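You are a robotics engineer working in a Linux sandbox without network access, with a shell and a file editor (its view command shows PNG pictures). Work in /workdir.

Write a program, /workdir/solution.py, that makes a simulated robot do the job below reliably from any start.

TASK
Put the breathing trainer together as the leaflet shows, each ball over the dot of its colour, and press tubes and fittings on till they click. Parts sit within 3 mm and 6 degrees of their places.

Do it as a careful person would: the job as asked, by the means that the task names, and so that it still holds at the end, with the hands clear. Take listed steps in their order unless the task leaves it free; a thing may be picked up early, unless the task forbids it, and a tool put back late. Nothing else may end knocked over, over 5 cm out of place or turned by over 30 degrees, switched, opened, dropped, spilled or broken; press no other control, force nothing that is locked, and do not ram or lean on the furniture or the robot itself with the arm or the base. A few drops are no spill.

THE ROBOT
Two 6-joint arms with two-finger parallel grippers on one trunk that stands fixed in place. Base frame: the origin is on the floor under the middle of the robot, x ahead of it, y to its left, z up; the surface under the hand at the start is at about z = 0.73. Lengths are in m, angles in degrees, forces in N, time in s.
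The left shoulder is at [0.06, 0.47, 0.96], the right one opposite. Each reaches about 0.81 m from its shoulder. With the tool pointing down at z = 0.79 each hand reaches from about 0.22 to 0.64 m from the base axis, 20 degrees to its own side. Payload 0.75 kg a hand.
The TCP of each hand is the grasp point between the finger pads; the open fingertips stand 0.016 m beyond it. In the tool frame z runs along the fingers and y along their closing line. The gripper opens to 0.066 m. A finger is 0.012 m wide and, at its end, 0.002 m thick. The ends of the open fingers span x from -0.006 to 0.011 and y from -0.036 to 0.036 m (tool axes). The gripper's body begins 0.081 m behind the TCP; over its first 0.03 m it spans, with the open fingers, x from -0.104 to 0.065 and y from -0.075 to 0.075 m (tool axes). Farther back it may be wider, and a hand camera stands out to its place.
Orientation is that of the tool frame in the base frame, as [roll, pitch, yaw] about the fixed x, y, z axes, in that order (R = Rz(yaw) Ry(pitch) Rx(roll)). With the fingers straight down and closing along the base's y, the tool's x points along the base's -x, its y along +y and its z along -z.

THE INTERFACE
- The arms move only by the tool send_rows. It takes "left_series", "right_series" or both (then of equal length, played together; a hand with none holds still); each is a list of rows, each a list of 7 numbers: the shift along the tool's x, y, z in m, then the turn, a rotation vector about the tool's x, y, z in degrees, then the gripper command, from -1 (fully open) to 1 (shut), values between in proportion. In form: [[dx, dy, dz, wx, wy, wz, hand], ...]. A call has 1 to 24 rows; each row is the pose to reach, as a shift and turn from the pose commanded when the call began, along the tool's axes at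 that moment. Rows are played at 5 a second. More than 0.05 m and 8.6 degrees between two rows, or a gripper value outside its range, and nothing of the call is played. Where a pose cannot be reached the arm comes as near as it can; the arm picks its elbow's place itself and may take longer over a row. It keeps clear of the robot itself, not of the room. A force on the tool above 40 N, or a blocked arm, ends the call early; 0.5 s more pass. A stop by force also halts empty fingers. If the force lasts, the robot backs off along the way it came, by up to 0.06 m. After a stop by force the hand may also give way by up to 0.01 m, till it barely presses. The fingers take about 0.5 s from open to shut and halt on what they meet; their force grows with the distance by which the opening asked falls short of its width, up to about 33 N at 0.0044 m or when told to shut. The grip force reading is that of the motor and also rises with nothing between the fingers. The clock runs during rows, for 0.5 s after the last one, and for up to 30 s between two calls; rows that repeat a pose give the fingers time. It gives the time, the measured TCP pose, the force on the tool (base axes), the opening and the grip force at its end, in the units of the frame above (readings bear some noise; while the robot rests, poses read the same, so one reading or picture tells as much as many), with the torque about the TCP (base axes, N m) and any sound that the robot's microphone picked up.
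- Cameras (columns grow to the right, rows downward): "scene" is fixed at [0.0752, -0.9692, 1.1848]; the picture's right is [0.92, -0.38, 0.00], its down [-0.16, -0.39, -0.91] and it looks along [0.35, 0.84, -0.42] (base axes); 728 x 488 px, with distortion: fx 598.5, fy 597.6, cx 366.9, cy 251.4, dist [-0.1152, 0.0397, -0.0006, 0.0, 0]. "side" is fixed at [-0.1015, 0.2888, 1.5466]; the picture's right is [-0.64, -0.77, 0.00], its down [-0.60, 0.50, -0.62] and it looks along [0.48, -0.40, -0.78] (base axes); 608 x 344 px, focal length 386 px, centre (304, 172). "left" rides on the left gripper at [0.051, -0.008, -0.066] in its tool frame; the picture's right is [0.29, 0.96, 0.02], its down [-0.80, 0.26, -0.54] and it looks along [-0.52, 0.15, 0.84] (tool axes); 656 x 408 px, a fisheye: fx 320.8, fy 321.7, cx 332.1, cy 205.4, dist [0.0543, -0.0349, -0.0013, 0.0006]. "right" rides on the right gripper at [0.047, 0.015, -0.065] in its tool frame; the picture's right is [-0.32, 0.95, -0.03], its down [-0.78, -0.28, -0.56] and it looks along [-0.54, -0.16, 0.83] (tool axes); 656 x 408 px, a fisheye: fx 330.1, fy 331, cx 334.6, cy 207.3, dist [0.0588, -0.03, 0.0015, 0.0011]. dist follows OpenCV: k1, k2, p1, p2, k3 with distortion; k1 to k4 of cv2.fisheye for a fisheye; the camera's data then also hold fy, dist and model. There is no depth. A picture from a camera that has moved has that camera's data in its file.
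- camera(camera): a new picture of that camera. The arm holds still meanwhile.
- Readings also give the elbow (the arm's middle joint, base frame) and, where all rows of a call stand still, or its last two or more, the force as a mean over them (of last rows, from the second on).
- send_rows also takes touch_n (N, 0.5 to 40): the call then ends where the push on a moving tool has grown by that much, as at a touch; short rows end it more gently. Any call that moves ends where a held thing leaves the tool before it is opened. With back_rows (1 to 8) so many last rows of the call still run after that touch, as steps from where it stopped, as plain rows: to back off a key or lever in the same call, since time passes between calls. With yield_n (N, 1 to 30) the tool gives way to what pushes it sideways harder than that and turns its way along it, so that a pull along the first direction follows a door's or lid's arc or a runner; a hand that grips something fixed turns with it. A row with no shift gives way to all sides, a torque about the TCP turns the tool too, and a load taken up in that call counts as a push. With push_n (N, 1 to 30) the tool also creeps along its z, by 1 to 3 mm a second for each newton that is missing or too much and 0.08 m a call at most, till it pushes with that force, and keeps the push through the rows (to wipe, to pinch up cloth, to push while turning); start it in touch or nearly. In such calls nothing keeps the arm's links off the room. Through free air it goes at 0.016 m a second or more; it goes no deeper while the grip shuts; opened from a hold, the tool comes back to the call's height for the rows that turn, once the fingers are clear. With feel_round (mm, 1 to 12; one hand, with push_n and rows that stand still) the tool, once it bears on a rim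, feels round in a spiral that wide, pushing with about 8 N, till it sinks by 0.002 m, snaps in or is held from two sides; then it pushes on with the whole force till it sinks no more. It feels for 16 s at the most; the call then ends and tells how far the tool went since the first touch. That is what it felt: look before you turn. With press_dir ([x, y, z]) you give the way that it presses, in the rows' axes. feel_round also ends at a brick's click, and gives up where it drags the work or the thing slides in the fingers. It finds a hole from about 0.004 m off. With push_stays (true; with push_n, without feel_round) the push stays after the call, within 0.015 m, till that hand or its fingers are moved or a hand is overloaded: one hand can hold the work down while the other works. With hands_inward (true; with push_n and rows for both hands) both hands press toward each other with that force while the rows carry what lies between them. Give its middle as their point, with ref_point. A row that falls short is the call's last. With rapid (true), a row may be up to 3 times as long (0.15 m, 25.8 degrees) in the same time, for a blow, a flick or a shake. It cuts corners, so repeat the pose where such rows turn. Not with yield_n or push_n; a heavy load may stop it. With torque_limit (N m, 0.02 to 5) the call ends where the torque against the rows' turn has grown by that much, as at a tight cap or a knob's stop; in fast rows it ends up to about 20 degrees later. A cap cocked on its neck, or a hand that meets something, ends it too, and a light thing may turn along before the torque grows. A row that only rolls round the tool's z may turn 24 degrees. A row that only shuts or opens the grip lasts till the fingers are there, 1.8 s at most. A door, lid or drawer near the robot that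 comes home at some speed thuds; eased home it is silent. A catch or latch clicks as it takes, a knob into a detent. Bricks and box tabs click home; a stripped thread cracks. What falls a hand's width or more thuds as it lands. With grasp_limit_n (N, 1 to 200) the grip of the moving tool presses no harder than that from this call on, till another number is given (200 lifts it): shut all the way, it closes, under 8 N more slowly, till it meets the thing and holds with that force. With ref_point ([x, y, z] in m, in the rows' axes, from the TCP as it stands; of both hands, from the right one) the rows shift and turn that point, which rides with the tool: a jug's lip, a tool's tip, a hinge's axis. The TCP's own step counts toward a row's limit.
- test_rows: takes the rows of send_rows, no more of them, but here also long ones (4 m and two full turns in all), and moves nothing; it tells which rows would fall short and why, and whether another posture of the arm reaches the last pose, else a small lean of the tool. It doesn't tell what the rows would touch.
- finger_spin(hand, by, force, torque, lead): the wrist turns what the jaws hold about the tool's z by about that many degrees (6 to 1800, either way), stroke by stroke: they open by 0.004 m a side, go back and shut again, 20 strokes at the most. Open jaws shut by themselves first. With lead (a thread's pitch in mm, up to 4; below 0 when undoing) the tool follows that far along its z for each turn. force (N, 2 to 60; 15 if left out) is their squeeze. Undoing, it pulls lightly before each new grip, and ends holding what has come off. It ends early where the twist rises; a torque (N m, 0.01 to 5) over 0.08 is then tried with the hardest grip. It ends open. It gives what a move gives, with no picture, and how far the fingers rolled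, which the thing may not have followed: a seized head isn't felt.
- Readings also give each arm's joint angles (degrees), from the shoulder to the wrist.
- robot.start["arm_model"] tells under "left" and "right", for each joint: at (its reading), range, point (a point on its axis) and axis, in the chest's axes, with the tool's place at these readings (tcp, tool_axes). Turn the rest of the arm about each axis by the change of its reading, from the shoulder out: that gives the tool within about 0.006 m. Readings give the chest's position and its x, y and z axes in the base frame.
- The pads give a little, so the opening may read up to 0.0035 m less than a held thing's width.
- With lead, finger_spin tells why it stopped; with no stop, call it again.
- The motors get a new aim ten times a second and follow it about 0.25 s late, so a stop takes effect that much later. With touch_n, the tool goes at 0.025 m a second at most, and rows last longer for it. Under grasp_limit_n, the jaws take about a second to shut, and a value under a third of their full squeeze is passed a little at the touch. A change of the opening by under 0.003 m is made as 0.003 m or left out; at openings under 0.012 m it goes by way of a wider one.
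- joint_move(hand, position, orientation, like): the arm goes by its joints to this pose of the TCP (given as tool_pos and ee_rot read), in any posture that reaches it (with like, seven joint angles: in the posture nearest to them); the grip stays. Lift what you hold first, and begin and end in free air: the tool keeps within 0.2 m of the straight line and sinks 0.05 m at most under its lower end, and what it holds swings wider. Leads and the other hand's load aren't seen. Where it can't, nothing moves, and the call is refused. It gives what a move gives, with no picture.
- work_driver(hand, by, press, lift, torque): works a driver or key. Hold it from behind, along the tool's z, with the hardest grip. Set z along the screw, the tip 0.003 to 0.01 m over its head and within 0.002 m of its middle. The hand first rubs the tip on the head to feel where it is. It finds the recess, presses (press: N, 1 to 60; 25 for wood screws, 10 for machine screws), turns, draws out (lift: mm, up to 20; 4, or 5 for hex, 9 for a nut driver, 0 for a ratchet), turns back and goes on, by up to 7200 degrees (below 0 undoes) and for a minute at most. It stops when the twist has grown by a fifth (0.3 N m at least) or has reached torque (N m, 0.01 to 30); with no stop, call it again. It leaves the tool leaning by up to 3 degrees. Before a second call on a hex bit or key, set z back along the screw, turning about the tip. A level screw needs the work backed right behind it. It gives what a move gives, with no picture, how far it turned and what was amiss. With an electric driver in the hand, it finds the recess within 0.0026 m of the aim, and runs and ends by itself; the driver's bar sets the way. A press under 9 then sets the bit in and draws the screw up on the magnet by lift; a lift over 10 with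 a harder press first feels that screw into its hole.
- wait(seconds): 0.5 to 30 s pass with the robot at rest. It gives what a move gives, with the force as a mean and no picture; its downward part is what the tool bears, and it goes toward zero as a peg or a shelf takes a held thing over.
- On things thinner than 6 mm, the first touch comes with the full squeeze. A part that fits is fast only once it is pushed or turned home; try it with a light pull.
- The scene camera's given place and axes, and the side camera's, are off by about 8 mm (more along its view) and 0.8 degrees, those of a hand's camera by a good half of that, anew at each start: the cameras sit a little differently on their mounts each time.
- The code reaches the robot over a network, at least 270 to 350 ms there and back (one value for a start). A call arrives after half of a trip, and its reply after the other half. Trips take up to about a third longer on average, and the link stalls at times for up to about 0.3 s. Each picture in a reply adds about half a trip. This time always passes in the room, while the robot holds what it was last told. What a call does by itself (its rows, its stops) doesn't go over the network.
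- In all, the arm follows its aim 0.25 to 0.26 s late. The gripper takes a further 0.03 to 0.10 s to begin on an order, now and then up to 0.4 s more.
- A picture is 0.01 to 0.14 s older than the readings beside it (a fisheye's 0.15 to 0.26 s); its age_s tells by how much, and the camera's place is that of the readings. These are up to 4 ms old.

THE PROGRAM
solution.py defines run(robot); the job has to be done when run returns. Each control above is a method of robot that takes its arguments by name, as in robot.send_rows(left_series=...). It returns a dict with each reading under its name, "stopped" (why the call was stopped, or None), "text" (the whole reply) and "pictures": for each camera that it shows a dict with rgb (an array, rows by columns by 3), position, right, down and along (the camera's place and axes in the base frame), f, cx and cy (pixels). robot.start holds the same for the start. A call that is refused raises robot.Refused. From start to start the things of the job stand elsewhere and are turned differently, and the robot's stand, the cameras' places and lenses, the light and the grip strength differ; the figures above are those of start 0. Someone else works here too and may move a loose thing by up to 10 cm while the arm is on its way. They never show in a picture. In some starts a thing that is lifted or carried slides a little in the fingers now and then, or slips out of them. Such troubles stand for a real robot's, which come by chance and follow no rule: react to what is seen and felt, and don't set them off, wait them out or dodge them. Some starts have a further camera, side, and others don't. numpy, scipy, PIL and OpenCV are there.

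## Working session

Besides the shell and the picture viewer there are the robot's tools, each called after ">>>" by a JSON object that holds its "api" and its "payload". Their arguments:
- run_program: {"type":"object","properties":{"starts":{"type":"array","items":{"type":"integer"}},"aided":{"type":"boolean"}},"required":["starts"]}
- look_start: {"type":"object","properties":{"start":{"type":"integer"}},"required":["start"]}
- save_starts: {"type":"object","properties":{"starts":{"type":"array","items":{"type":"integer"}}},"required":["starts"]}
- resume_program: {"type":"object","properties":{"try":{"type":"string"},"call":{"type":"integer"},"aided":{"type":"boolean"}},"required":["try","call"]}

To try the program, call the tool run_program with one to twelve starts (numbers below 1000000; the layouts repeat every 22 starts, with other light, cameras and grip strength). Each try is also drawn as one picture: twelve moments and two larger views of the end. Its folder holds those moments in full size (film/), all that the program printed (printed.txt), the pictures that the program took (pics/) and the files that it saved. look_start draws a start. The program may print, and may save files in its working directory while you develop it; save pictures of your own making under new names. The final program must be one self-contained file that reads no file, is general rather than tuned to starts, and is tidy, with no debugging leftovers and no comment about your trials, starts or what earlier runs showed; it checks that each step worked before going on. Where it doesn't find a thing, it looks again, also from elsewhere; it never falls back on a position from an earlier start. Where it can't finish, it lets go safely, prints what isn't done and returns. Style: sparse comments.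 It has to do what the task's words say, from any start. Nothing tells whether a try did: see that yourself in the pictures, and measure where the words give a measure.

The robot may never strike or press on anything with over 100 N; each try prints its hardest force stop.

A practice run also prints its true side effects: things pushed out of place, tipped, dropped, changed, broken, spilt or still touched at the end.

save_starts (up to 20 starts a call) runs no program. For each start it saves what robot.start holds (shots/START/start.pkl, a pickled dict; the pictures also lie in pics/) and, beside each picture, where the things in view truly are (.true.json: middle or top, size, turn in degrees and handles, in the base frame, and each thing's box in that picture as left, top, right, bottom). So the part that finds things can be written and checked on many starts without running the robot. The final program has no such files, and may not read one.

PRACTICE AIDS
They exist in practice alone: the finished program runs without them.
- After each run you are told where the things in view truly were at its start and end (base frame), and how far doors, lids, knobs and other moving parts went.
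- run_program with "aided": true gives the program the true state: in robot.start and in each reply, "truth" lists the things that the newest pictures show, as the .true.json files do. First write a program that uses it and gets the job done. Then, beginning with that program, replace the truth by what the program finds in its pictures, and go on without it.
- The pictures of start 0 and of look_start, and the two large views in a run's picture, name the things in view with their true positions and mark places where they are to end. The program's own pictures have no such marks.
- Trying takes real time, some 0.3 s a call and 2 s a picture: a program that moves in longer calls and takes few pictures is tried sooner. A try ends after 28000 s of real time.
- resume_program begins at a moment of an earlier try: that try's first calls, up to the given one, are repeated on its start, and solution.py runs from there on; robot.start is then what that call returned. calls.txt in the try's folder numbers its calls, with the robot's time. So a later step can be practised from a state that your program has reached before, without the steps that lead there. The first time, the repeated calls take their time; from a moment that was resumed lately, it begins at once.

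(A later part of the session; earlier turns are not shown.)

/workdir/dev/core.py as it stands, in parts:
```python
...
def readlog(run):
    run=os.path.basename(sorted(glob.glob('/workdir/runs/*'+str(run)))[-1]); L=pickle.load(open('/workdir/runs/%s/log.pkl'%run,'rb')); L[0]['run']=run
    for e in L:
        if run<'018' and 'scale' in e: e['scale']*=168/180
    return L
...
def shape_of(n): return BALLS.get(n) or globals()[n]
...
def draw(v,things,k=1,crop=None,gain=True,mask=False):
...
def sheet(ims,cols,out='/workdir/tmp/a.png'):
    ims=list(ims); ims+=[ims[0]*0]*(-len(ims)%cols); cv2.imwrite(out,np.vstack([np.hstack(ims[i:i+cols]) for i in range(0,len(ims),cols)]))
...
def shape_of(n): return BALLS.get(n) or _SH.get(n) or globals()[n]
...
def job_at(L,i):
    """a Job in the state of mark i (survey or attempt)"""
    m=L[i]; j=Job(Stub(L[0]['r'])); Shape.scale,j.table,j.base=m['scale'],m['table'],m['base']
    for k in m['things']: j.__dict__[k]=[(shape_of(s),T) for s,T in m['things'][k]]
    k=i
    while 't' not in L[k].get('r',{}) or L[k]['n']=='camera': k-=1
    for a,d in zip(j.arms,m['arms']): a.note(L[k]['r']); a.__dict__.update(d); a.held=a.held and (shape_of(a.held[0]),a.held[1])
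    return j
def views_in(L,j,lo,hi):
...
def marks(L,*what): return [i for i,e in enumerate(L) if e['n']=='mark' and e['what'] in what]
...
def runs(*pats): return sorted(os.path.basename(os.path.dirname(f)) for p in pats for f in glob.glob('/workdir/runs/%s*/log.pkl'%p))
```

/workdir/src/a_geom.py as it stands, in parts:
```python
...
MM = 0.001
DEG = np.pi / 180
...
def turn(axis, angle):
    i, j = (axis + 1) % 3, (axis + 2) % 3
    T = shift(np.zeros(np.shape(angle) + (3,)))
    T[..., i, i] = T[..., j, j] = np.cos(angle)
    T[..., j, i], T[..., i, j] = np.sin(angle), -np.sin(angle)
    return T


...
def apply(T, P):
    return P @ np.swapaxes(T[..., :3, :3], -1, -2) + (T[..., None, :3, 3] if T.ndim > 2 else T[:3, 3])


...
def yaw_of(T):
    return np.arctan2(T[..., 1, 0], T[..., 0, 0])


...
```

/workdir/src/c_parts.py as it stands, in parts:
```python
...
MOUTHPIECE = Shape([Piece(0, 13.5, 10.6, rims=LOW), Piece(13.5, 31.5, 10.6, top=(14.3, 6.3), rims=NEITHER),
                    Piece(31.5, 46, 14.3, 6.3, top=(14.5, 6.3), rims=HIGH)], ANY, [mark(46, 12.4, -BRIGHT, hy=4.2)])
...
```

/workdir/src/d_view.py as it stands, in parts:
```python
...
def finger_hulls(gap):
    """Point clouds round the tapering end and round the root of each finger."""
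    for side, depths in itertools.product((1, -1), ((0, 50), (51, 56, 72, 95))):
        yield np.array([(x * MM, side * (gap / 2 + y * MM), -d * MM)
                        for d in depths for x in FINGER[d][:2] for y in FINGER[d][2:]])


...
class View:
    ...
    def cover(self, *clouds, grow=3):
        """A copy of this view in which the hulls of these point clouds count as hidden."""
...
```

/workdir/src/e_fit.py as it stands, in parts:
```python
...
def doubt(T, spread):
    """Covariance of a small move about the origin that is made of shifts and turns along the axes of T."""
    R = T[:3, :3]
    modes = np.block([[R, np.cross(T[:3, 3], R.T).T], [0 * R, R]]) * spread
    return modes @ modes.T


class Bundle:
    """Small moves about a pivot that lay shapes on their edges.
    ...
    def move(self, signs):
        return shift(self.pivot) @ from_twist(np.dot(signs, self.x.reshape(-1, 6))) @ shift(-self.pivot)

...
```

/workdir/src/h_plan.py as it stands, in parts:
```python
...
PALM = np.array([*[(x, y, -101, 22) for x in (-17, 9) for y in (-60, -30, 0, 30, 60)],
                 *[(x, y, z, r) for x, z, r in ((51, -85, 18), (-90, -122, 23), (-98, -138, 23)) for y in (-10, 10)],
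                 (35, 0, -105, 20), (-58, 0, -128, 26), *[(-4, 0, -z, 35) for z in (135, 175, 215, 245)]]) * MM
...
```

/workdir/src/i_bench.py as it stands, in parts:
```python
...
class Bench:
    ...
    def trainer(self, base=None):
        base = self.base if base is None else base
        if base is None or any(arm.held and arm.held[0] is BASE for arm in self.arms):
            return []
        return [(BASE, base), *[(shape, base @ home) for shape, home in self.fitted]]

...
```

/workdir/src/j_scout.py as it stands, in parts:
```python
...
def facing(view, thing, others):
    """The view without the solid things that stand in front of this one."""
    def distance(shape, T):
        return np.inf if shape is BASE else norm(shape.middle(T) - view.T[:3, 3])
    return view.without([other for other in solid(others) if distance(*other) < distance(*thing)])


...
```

```bash
cd /workdir; cat dev/sj.py; cat src/e_fit.py src/d_view.py
```

```text
# python sj.py ZOOM CROP p|d RUN:MARK...   the views of a joint mark
from core import *
k=float(sys.argv[1]); crop=int(sys.argv[2]); ims=[]
for a in sys.argv[4:]:
    r,i=a.split(':'); L=readlog(r); i=int(i); m=L[i]; j=job_at(L,max(q for q in marks(L,'attempt') if q<i)); sh=shape_of(m['shape'])
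    for side,idx,T in m['cams']:
        v=views_in(L,j,idx-1,idx+1)[0]; v.T=T
        if sys.argv[3]=='p': ims.append(cv2.getRectSubPix(draw(v,[],k),(crop,crop),tuple(map(float,(v.pixels(sh.middle(m['T']))+.5)*k))))
        else: ims.append(draw(v,[(sh,m['T'])]+[(shape_of(s),m['base']@h) for s,h in m['fitted'][-1:]],k,crop))
sheet(ims,min(len(ims),1500//crop))

# ---------------------------------------------------------------- fitting shapes to edges

OPPONENTS = np.array([[1.7, 1.7, 1.7], [4.7, -4.7, 0], [2.7, 2.7, -5.4]], np.float32).T


def response(d, contrast):
    """How well a step in log colour suits an edge's contrast, from -1 to 1."""
    if contrast.ndim == 1 and contrast.any():
        return np.tanh(d @ contrast.astype(d.dtype))
    plain = np.sqrt(np.square(d @ OPPONENTS) @ np.ones(3, d.dtype)) - 0.15
    return np.tanh(plain if contrast.ndim == 1 else np.where(contrast.any(-1), (d * contrast).sum(-1), plain))


def outline(view, shape, T):
    """The shape's edges in the camera's frame, with the step that moves each by one pixel."""
    A = inv(view.T) @ T
    P, m, contrast = shape.edges(inv(A)[:3, 3])
    if view.fingers_hide:
        seen = ~behind_fingers(apply(T, P), view.T[:3, 3], view.gap)
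        P, m, contrast = P[seen], m[seen], contrast[seen]
    X = apply(A, P)
    return P, X, m @ A[:3, :3].T * norm(X, axis=1, keepdims=True) / view.f[0], contrast


def measure(view, X, step, contrast, reach):
    """Offset in pixels and strength of the best edge near each point, and which points are in sight."""
    s = np.arange(-reach - 2, reach + 2.01, 0.5)
    uv = view.project(X[:, None] + s[:, None] * step[:, None])
    colour, clear = sample(view.blurred(0.8), uv), sample(view.clear, uv, cv2.INTER_NEAREST)
    slope = norm(colour[:, 2:] - colour[:, :-2], axis=2)[:, 2:-2]
    a, b, c = slope[:, :-2], slope[:, 1:-1], slope[:, 2:]
    s, clear = s[4:-4], clear[:, 4:-4]
    strength = response(np.log((colour[:, :-8] + 8) / (colour[:, 8:] + 8)), contrast[:, None]) * (b >= c) * (b > a) * clear
    i = np.arange(len(X)), (strength * np.exp(-0.5 * (s / reach) ** 2)).argmax(1)
    offset = s[i[1]] + 0.25 * (a - c)[i] / np.minimum((a - 2 * b + c)[i], -1e-6)
    return offset, np.where(strength[i] > 0.2, strength[i], 0), clear[:, len(s) // 2] > 0


def doubt(T, spread):
    """Covariance of a small move about the origin that is made of shifts and turns along the axes of T."""
    R = T[:3, :3]
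    modes = np.block([[R, np.cross(T[:3, 3], R.T).T], [0 * R, R]]) * spread
    return modes @ modes.T


class Bundle:
    """Small moves about a pivot that lay shapes on their edges.

    Each term is (view, shape, pose, signs); the signs say how each move shifts that shape against that view.
    """

    def __init__(self, terms, pivot, doubts, reaches, start=0.0):
        stiffness = inv(block_diag(*doubts))
        self.pivot, self.x = pivot, np.zeros(len(stiffness)) + start
        for reach in reaches:
            rows = [self.rows(*term, reach) for term in terms]
            J, r, w, _ = map(np.concatenate, zip(*rows))
            step = 0 * self.x
            for width in (reach / 2, reach / 3, reach / 4):
                weight = 0.5 * w / (1 + ((r - J @ step) / width) ** 2)
                self.information = J.T @ (weight[:, None] * J)
                step = np.linalg.solve(self.information + stiffness, J.T @ (weight * r) - stiffness @ self.x)
            self.x = self.x + step
        self.tally = np.array([(w @ np.exp(-0.5 * ((r - J @ step) / 0.8) ** 2), seen.sum()) for J, r, w, seen in rows])
        self.support, self.seen = self.tally.sum(0)
        self.score = self.support / (self.seen + 10)

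    def move(self, signs):
        return shift(self.pivot) @ from_twist(np.dot(signs, self.x.reshape(-1, 6))) @ shift(-self.pivot)

    def rows(self, view, shape, T, signs, reach):
        T = self.move(signs) @ T
        P, X, step, contrast = outline(view, shape, T)
        offset, strength, seen = measure(view, X, step, contrast, reach)
        n = step @ view.T[:3, :3].T / ((step ** 2).sum(1, keepdims=True) + 1e-18)
        return np.kron(signs, np.c_[n, np.cross(apply(T, P) - self.pivot, n)]), offset, strength * seen, seen


class Fit(Bundle):
    """One pose refined against edges; `spread` is the prior on shifts and turns along the working frame's axes."""

    def __init__(self, views, shape, T, spread, reaches=(6, 4, 3, 2, 2), prior=None):
        prior = T if prior is None else prior
        pivot = shape.middle(prior)
        start = to_twist(shift(-pivot) @ T @ inv(prior) @ shift(pivot))
        super().__init__([(v, shape, prior, [1]) for v in views], pivot, [doubt(np.eye(4), spread)], reaches, start)
        self.T = self.move([1]) @ prior


def rate(views, shape, T, moves, blur=2.0):
    """Edge response of the shape at each of the poses moves @ T."""
    total, count = 0, 10
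    for view in views:
        _, X, step, contrast = outline(view, shape, T)
        keep = slice(None, None, len(X) // 150 + 1)
        A = inv(view.T) @ moves @ view.T
        inside, outside = (view.project(apply(A, X[keep] + k * blur * step[keep])) for k in (-1, 1))
        clear = sample(view.clear, inside, cv2.INTER_NEAREST) * sample(view.clear, outside, cv2.INTER_NEAREST)
        image = np.log(view.blurred(0.6 * blur) + 8)
        total = total + (response(sample(image, inside) - sample(image, outside), contrast[keep]) * clear).sum(1)
        count = count + clear.sum(1)
    return total / (0.5 * count + 0.5 * np.max(count))


def nudges(pivot, *ranges):
    """All combinations of shifts and turns about a pivot; each range is (limit, step), or None."""
    grids = [np.arange(-r[0], r[0] * 1.001, r[1]) if r else [0.0] for r in ranges]
    x = np.stack(np.meshgrid(*grids), -1).reshape(-1, 6)
    return shift(pivot) @ frame(Rotation.from_rotvec(x[:, 3:]).as_matrix(), x[:, :3]) @ shift(-pivot)


def scan(views, shape, rest, area, yaws, count, level=None, cell=2 * MM):
    """Best places for a shape that lies as `rest` does, from the views laid flat at the height of its edges."""
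    P, m, contrast = shape.edges(apply(inv(rest), shape.middle(rest) + [1e-3, 2e-3, 0.4]))
    P, m = apply(rest, P), m @ rest[:3, :3].T
    level = np.median(P[:, 2]) if level is None else level
    keep = np.nonzero(np.abs(P[:, 2] - level) < 14 * MM)[0]
    keep = keep[::len(keep) // 120 + 1]
    P, angle, (kinds, kind) = P[keep], np.arctan2(m[keep, 1], m[keep, 0]), np.unique(contrast[keep], axis=0, return_inverse=True)
    pad = int(norm(P[:, :2], axis=1).max() / cell) + 2
    xs, ys = (np.arange(low - pad * cell, high + pad * cell, cell) for low, high in area)
    grid = np.stack(np.broadcast_arrays(xs[:, None], ys, level), -1)
    total, weight = np.zeros((len(kinds), 16, len(xs), len(ys)), np.float32), 0
    for view in views:
        uv = view.pixels(grid)
        down = unit(view.T[:3, 3] - grid)[..., 2]
        clear = cv2.erode(sample(view.clear, uv, cv2.INTER_NEAREST), np.ones((3, 3))) * np.clip(3 * down - 1.6, 0, 1)
        if not clear.any():
            continue
        flat = cv2.GaussianBlur(np.log(sample(view.blurred(0.8), uv) + 8), (0, 0), 0.6)
        dx, dy = np.gradient(-2.4 * flat, axis=(0, 1))
        for k in range(8):
            d = dx * float(np.cos(k * np.pi / 8)) + dy * float(np.sin(k * np.pi / 8))
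            for i, contrast in enumerate(kinds):
                r = response(d, contrast) * clear.astype(np.float32)
                total[i, k] += r
                total[i, k + 8] += -r if contrast.any() else r
        weight = weight + clear
    total /= weight + 0.3
    nx, ny = len(xs) - 2 * pad, len(ys) - 2 * pad
    score = np.zeros((len(yaws), nx, ny), np.float32)
    for layer, yaw in zip(score, yaws):
        at = np.round(apply(turn(2, yaw), P)[:, :2] / cell).astype(int) + pad
        for i, k, (x, y) in zip(kind, np.round((angle + yaw) / (np.pi / 8)).astype(int) % 16, at):
            layer += total[i, k, x:x + nx, y:y + ny]
    peak = (score == maximum_filter(score, (5, 9, 9), mode="wrap")) & (score > 0.05 * len(P))
    return [shift(xs[i + pad], ys[j + pad], 0) @ turn(2, yaws[k]) @ rest
            for k, i, j in np.argwhere(peak)[np.argsort(-score[peak])[:count]]]

# ---------------------------------------------------------------- pictures

# A finger's extent in x and y at some distances behind its tip, in mm.
FINGER = {0: (-5, 5.2, -0.2, 1.5), 50: (-22.8, 15.1, 4.3, 23.1), 51: (-23, 21, 4, 24), 56: (-26, 30, 4, 28),
          72: (-29, 31, 4, 32), 95: (-22, 22, 4, 32)}


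def camera_frame(picture):
    axes = np.array([picture["right"], picture["down"], picture["along"]]).T
    return frame(Rotation.from_matrix(axes).as_matrix(), picture["position"])


def sample(image, uv, how=cv2.INTER_LINEAR):
    """Image values at any array of pixel positions; zero outside."""
    flat = uv.reshape(-1, 2).astype(np.float32)
    padded = np.concatenate([flat, np.zeros((-len(flat) % 1024 + 1024, 2), np.float32)]).reshape(-1, 1024, 2)
    out = cv2.remap(image, padded, None, how)
    return out.reshape(-1, *image.shape[2:])[:len(flat)].reshape(*uv.shape[:-1], *image.shape[2:])


def finger_hulls(gap):
    """Point clouds round the tapering end and round the root of each finger."""
    for side, depths in itertools.product((1, -1), ((0, 50), (51, 56, 72, 95))):
        yield np.array([(x * MM, side * (gap / 2 + y * MM), -d * MM)
                        for d in depths for x in FINGER[d][:2] for y in FINGER[d][2:]])


def behind_fingers(P, eye, gap):
    """Which points, in the hand's frame, a finger hides from the eye."""
    x, y, z = (P + (eye - P) * np.linspace(0.02, 0.8, 14)[:, None, None]).T / MM
    x0, x1, y0, y1 = (np.interp(-z, list(FINGER), column) for column in np.transpose(list(FINGER.values())))
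    y = np.abs(y) - gap / 2 / MM
    return ((z < 0) & (x0 < x) & (x < x1) & (y0 + 1.5 < y) & (y < y1)).any(1)


class View:
    """A hand camera's picture with the arm's state at the time."""

    def __init__(self, picture, arm):
        self.rgb, self.arm, self.q, self.gap = picture["rgb"], arm, arm.q.copy(), arm.gap
        self.f, self.c = np.array([picture["f"], picture["fy"]]), np.array([picture["cx"], picture["cy"]])
        self.k, self.fingers_hide = picture["dist"], False
        v, u = np.indices(self.rgb.shape[:2])
        self.lit = (np.hypot(u - self.c[0], v - self.c[1]) < 320).astype(np.uint8)
        self.lit[[0, -1]] = 0
        self.place()

    def place(self):
        self.T, self.clear = self.arm.eye, self.lit
        self.clear = self.cover(*finger_hulls(self.gap)).clear
        self.T = self.arm.pose(self.q) @ self.arm.eye

    def bend(self, t2):
        k = self.k
        return 1 + t2 * (k[0] + t2 * (k[1] + t2 * (k[2] + t2 * k[3])))

    def project(self, P):
        r = np.hypot(P[..., 0], P[..., 1]) + 1e-9
        t = np.minimum(np.arctan2(r, P[..., 2]), 1.5)
        return P[..., :2] * (t * self.bend(t * t) / r)[..., None] * self.f + self.c

    def pixels(self, P):
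        return self.project(apply(inv(self.T), P))

    def shows(self, P):
        return sample(self.clear, self.pixels(P), cv2.INTER_NEAREST) > 0

    @functools.lru_cache(16)
    def blurred(self, sigma):
        return cv2.GaussianBlur(self.rgb.astype(np.float32), (0, 0), sigma)

    def cover(self, *clouds, grow=3):
        """A copy of this view in which the hulls of these point clouds count as hidden."""
        other = copy.copy(self)
        mask = np.zeros_like(self.clear)
        for P in clouds:
            P = apply(inv(self.T), P)
            P = unit(P[P[:, 2] > MM])
            if len(P) > 2:
                rim = P[cv2.convexHull(np.float32(P[:, :2] / P[:, 2:]), returnPoints=False)[:, 0]]
                rim = np.linspace(rim, np.roll(rim, -1, 0), 12, axis=1).reshape(-1, 3)
                cv2.fillPoly(mask, [self.project(rim).round().astype(np.int32)], 1)
        other.clear = self.clear * (1 - cv2.dilate(mask, np.ones((2 * grow + 1,) * 2)))
        return other

    def without(self, things):
        return self.cover(*[apply(T, shape.size(np.r_[p.low, p.high])) for shape, T in things for p in shape.pieces])

    def riding(self, fingers_hide=True):
        """This view in the frame of its hand, for what lies between the fingers."""
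        other = copy.copy(self)
        other.T, other.clear, other.fingers_hide = self.arm.eye, self.lit, fingers_hide
        return other
```

```bash
cd /workdir/dev; cat > t53.py <<'E'
# mouthpiece roll from joint views
from core import *
ims=[]
for r in runs('022','025','026'):
    L=readlog(r)
    for i in marks(L,'joint'):
        m=L[i]
        if m['shape']!='MOUTHPIECE' or len(m['cams'])<2: continue
        j=job_at(L,max(q for q in marks(L,'attempt') if q<i)); j.base=m['base']; j.fitted=[(shape_of(s),h) for s,h in m['fitted']]
        T=m['T']; H=T@inv(m['held']); vs=[]
        for side,idx,C in m['cams']:
            v=views_in(L,j,idx-1,idx+1)[0]; v.T=C
            if side!=m['side']: v=v.cover(*[apply(H,P) for P in (*finger_hulls(m['gap']), PALM[:10, :3] * [1.8, 1.3, 0.9])])
            vs.append(facing(v,(MOUTHPIECE,T),j.trainer()))
        out=[]
        for a in range(-75,91,15):
            S=T@turn(2,a*DEG); b=Bundle([(v,MOUTHPIECE,S,[1]) for v in vs],S[:3,3],[doubt(np.eye(4),[MM,MM,MM,2*DEG,2*DEG,8*DEG])],(4,3,2,2))
            out.append((b.score,yaw_of(inv(T)@b.move([1])@S)/DEG))
        k=np.argmax([o[0] for o in out])
        print(r[:3],r[-3:],i,'gap %.0f'%(m['gap']/MM),' '.join('%2d'%(100*s) for s,_ in out),'best %.0f'%out[k][1])
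        v=vs[1]; ims.append(draw(v,[(MOUTHPIECE,T)],1.5,180))
        break
sheet(ims,8)
E
OMP_NUM_THREADS=1 python t53.py
```

```text
022 239 820 gap 26 32 40 39 48 71 71 71 42 40 38 33 32 best -0
022 242 1050 gap 19 19 21 24 28 67 83 83 25 21 25 20 19 best 0
022 245 1023 gap 26 26 29 34 36 80 79 52 39 33 36 31 28 best -1
022 248 805 gap 20 21 21 24 24 63 80 80 26 24 24 21 18 best -0
022 249 1269 gap 28 30 31 32 38 76 76 76 40 32 29 25 26 best 0
022 251 830 gap 20 21 24 25 43 65 67 66 32 31 27 24 17 best -0
022 252 822 gap 27 31 34 35 39 49 78 55 42 32 30 30 29 best 0
022 254 920 gap 27 26 31 39 39 80 80 79 45 35 31 27 27 best -0
022 255 892 gap 19 18 23 23 30 80 81 80 31 27 23 17 20 best -0
025 253 900 gap 20 22 29 30 36 80 80 79 30 30 29 24 24 best -0
025 258 1090 gap 26 31 33 32 37 77 78 74 39 38 36 29 32 best -0
025 260 1008 gap 27 39 41 44 46 70 73 70 59 51 49 39 40 best 1
025 263 849 gap 20 23 25 23 32 40 70 38 26 27 24 21 19 best 0
025 265 791 gap 19 18 20 21 28 36 78 32 30 23 24 21 20 best 0
025 266 928 gap 20 16 22 21 27 43 76 73 21 22 26 17 19 best -0
025 268 881 gap 20 24 23 27 32 70 71 70 36 28 23 20 18 best -0
026 256 852 gap 20 16 21 22 25 76 79 79 23 25 24 24 20 best 0
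026 259 810 gap 20 61 63 56 60 58 49 46 49 53 57 52 56 best -60
026 261 838 gap 20 18 25 26 32 72 72 72 33 26 23 19 19 best 1
026 262 856 gap 20 16 25 28 33 73 80 80 34 30 23 17 18 best -0
026 264 880 gap 19 19 24 26 34 61 81 81 28 27 25 22 22 best 0
026 267 852 gap 24 38 40 42 45 59 60 51 47 45 44 41 40 best -2
026 269 932 gap 21 19 22 21 24 37 77 36 24 24 22 19 20 best -0
026 270 857 gap 19 23 23 26 28 80 81 81 35 28 24 18 20 best -0
026 272 890 gap 12 39 43 43 42 57 60 53 44 40 35 34 35 best -2
026 279 872 gap 20 17 20 24 31 53 76 59 30 28 25 18 16 best 0
```

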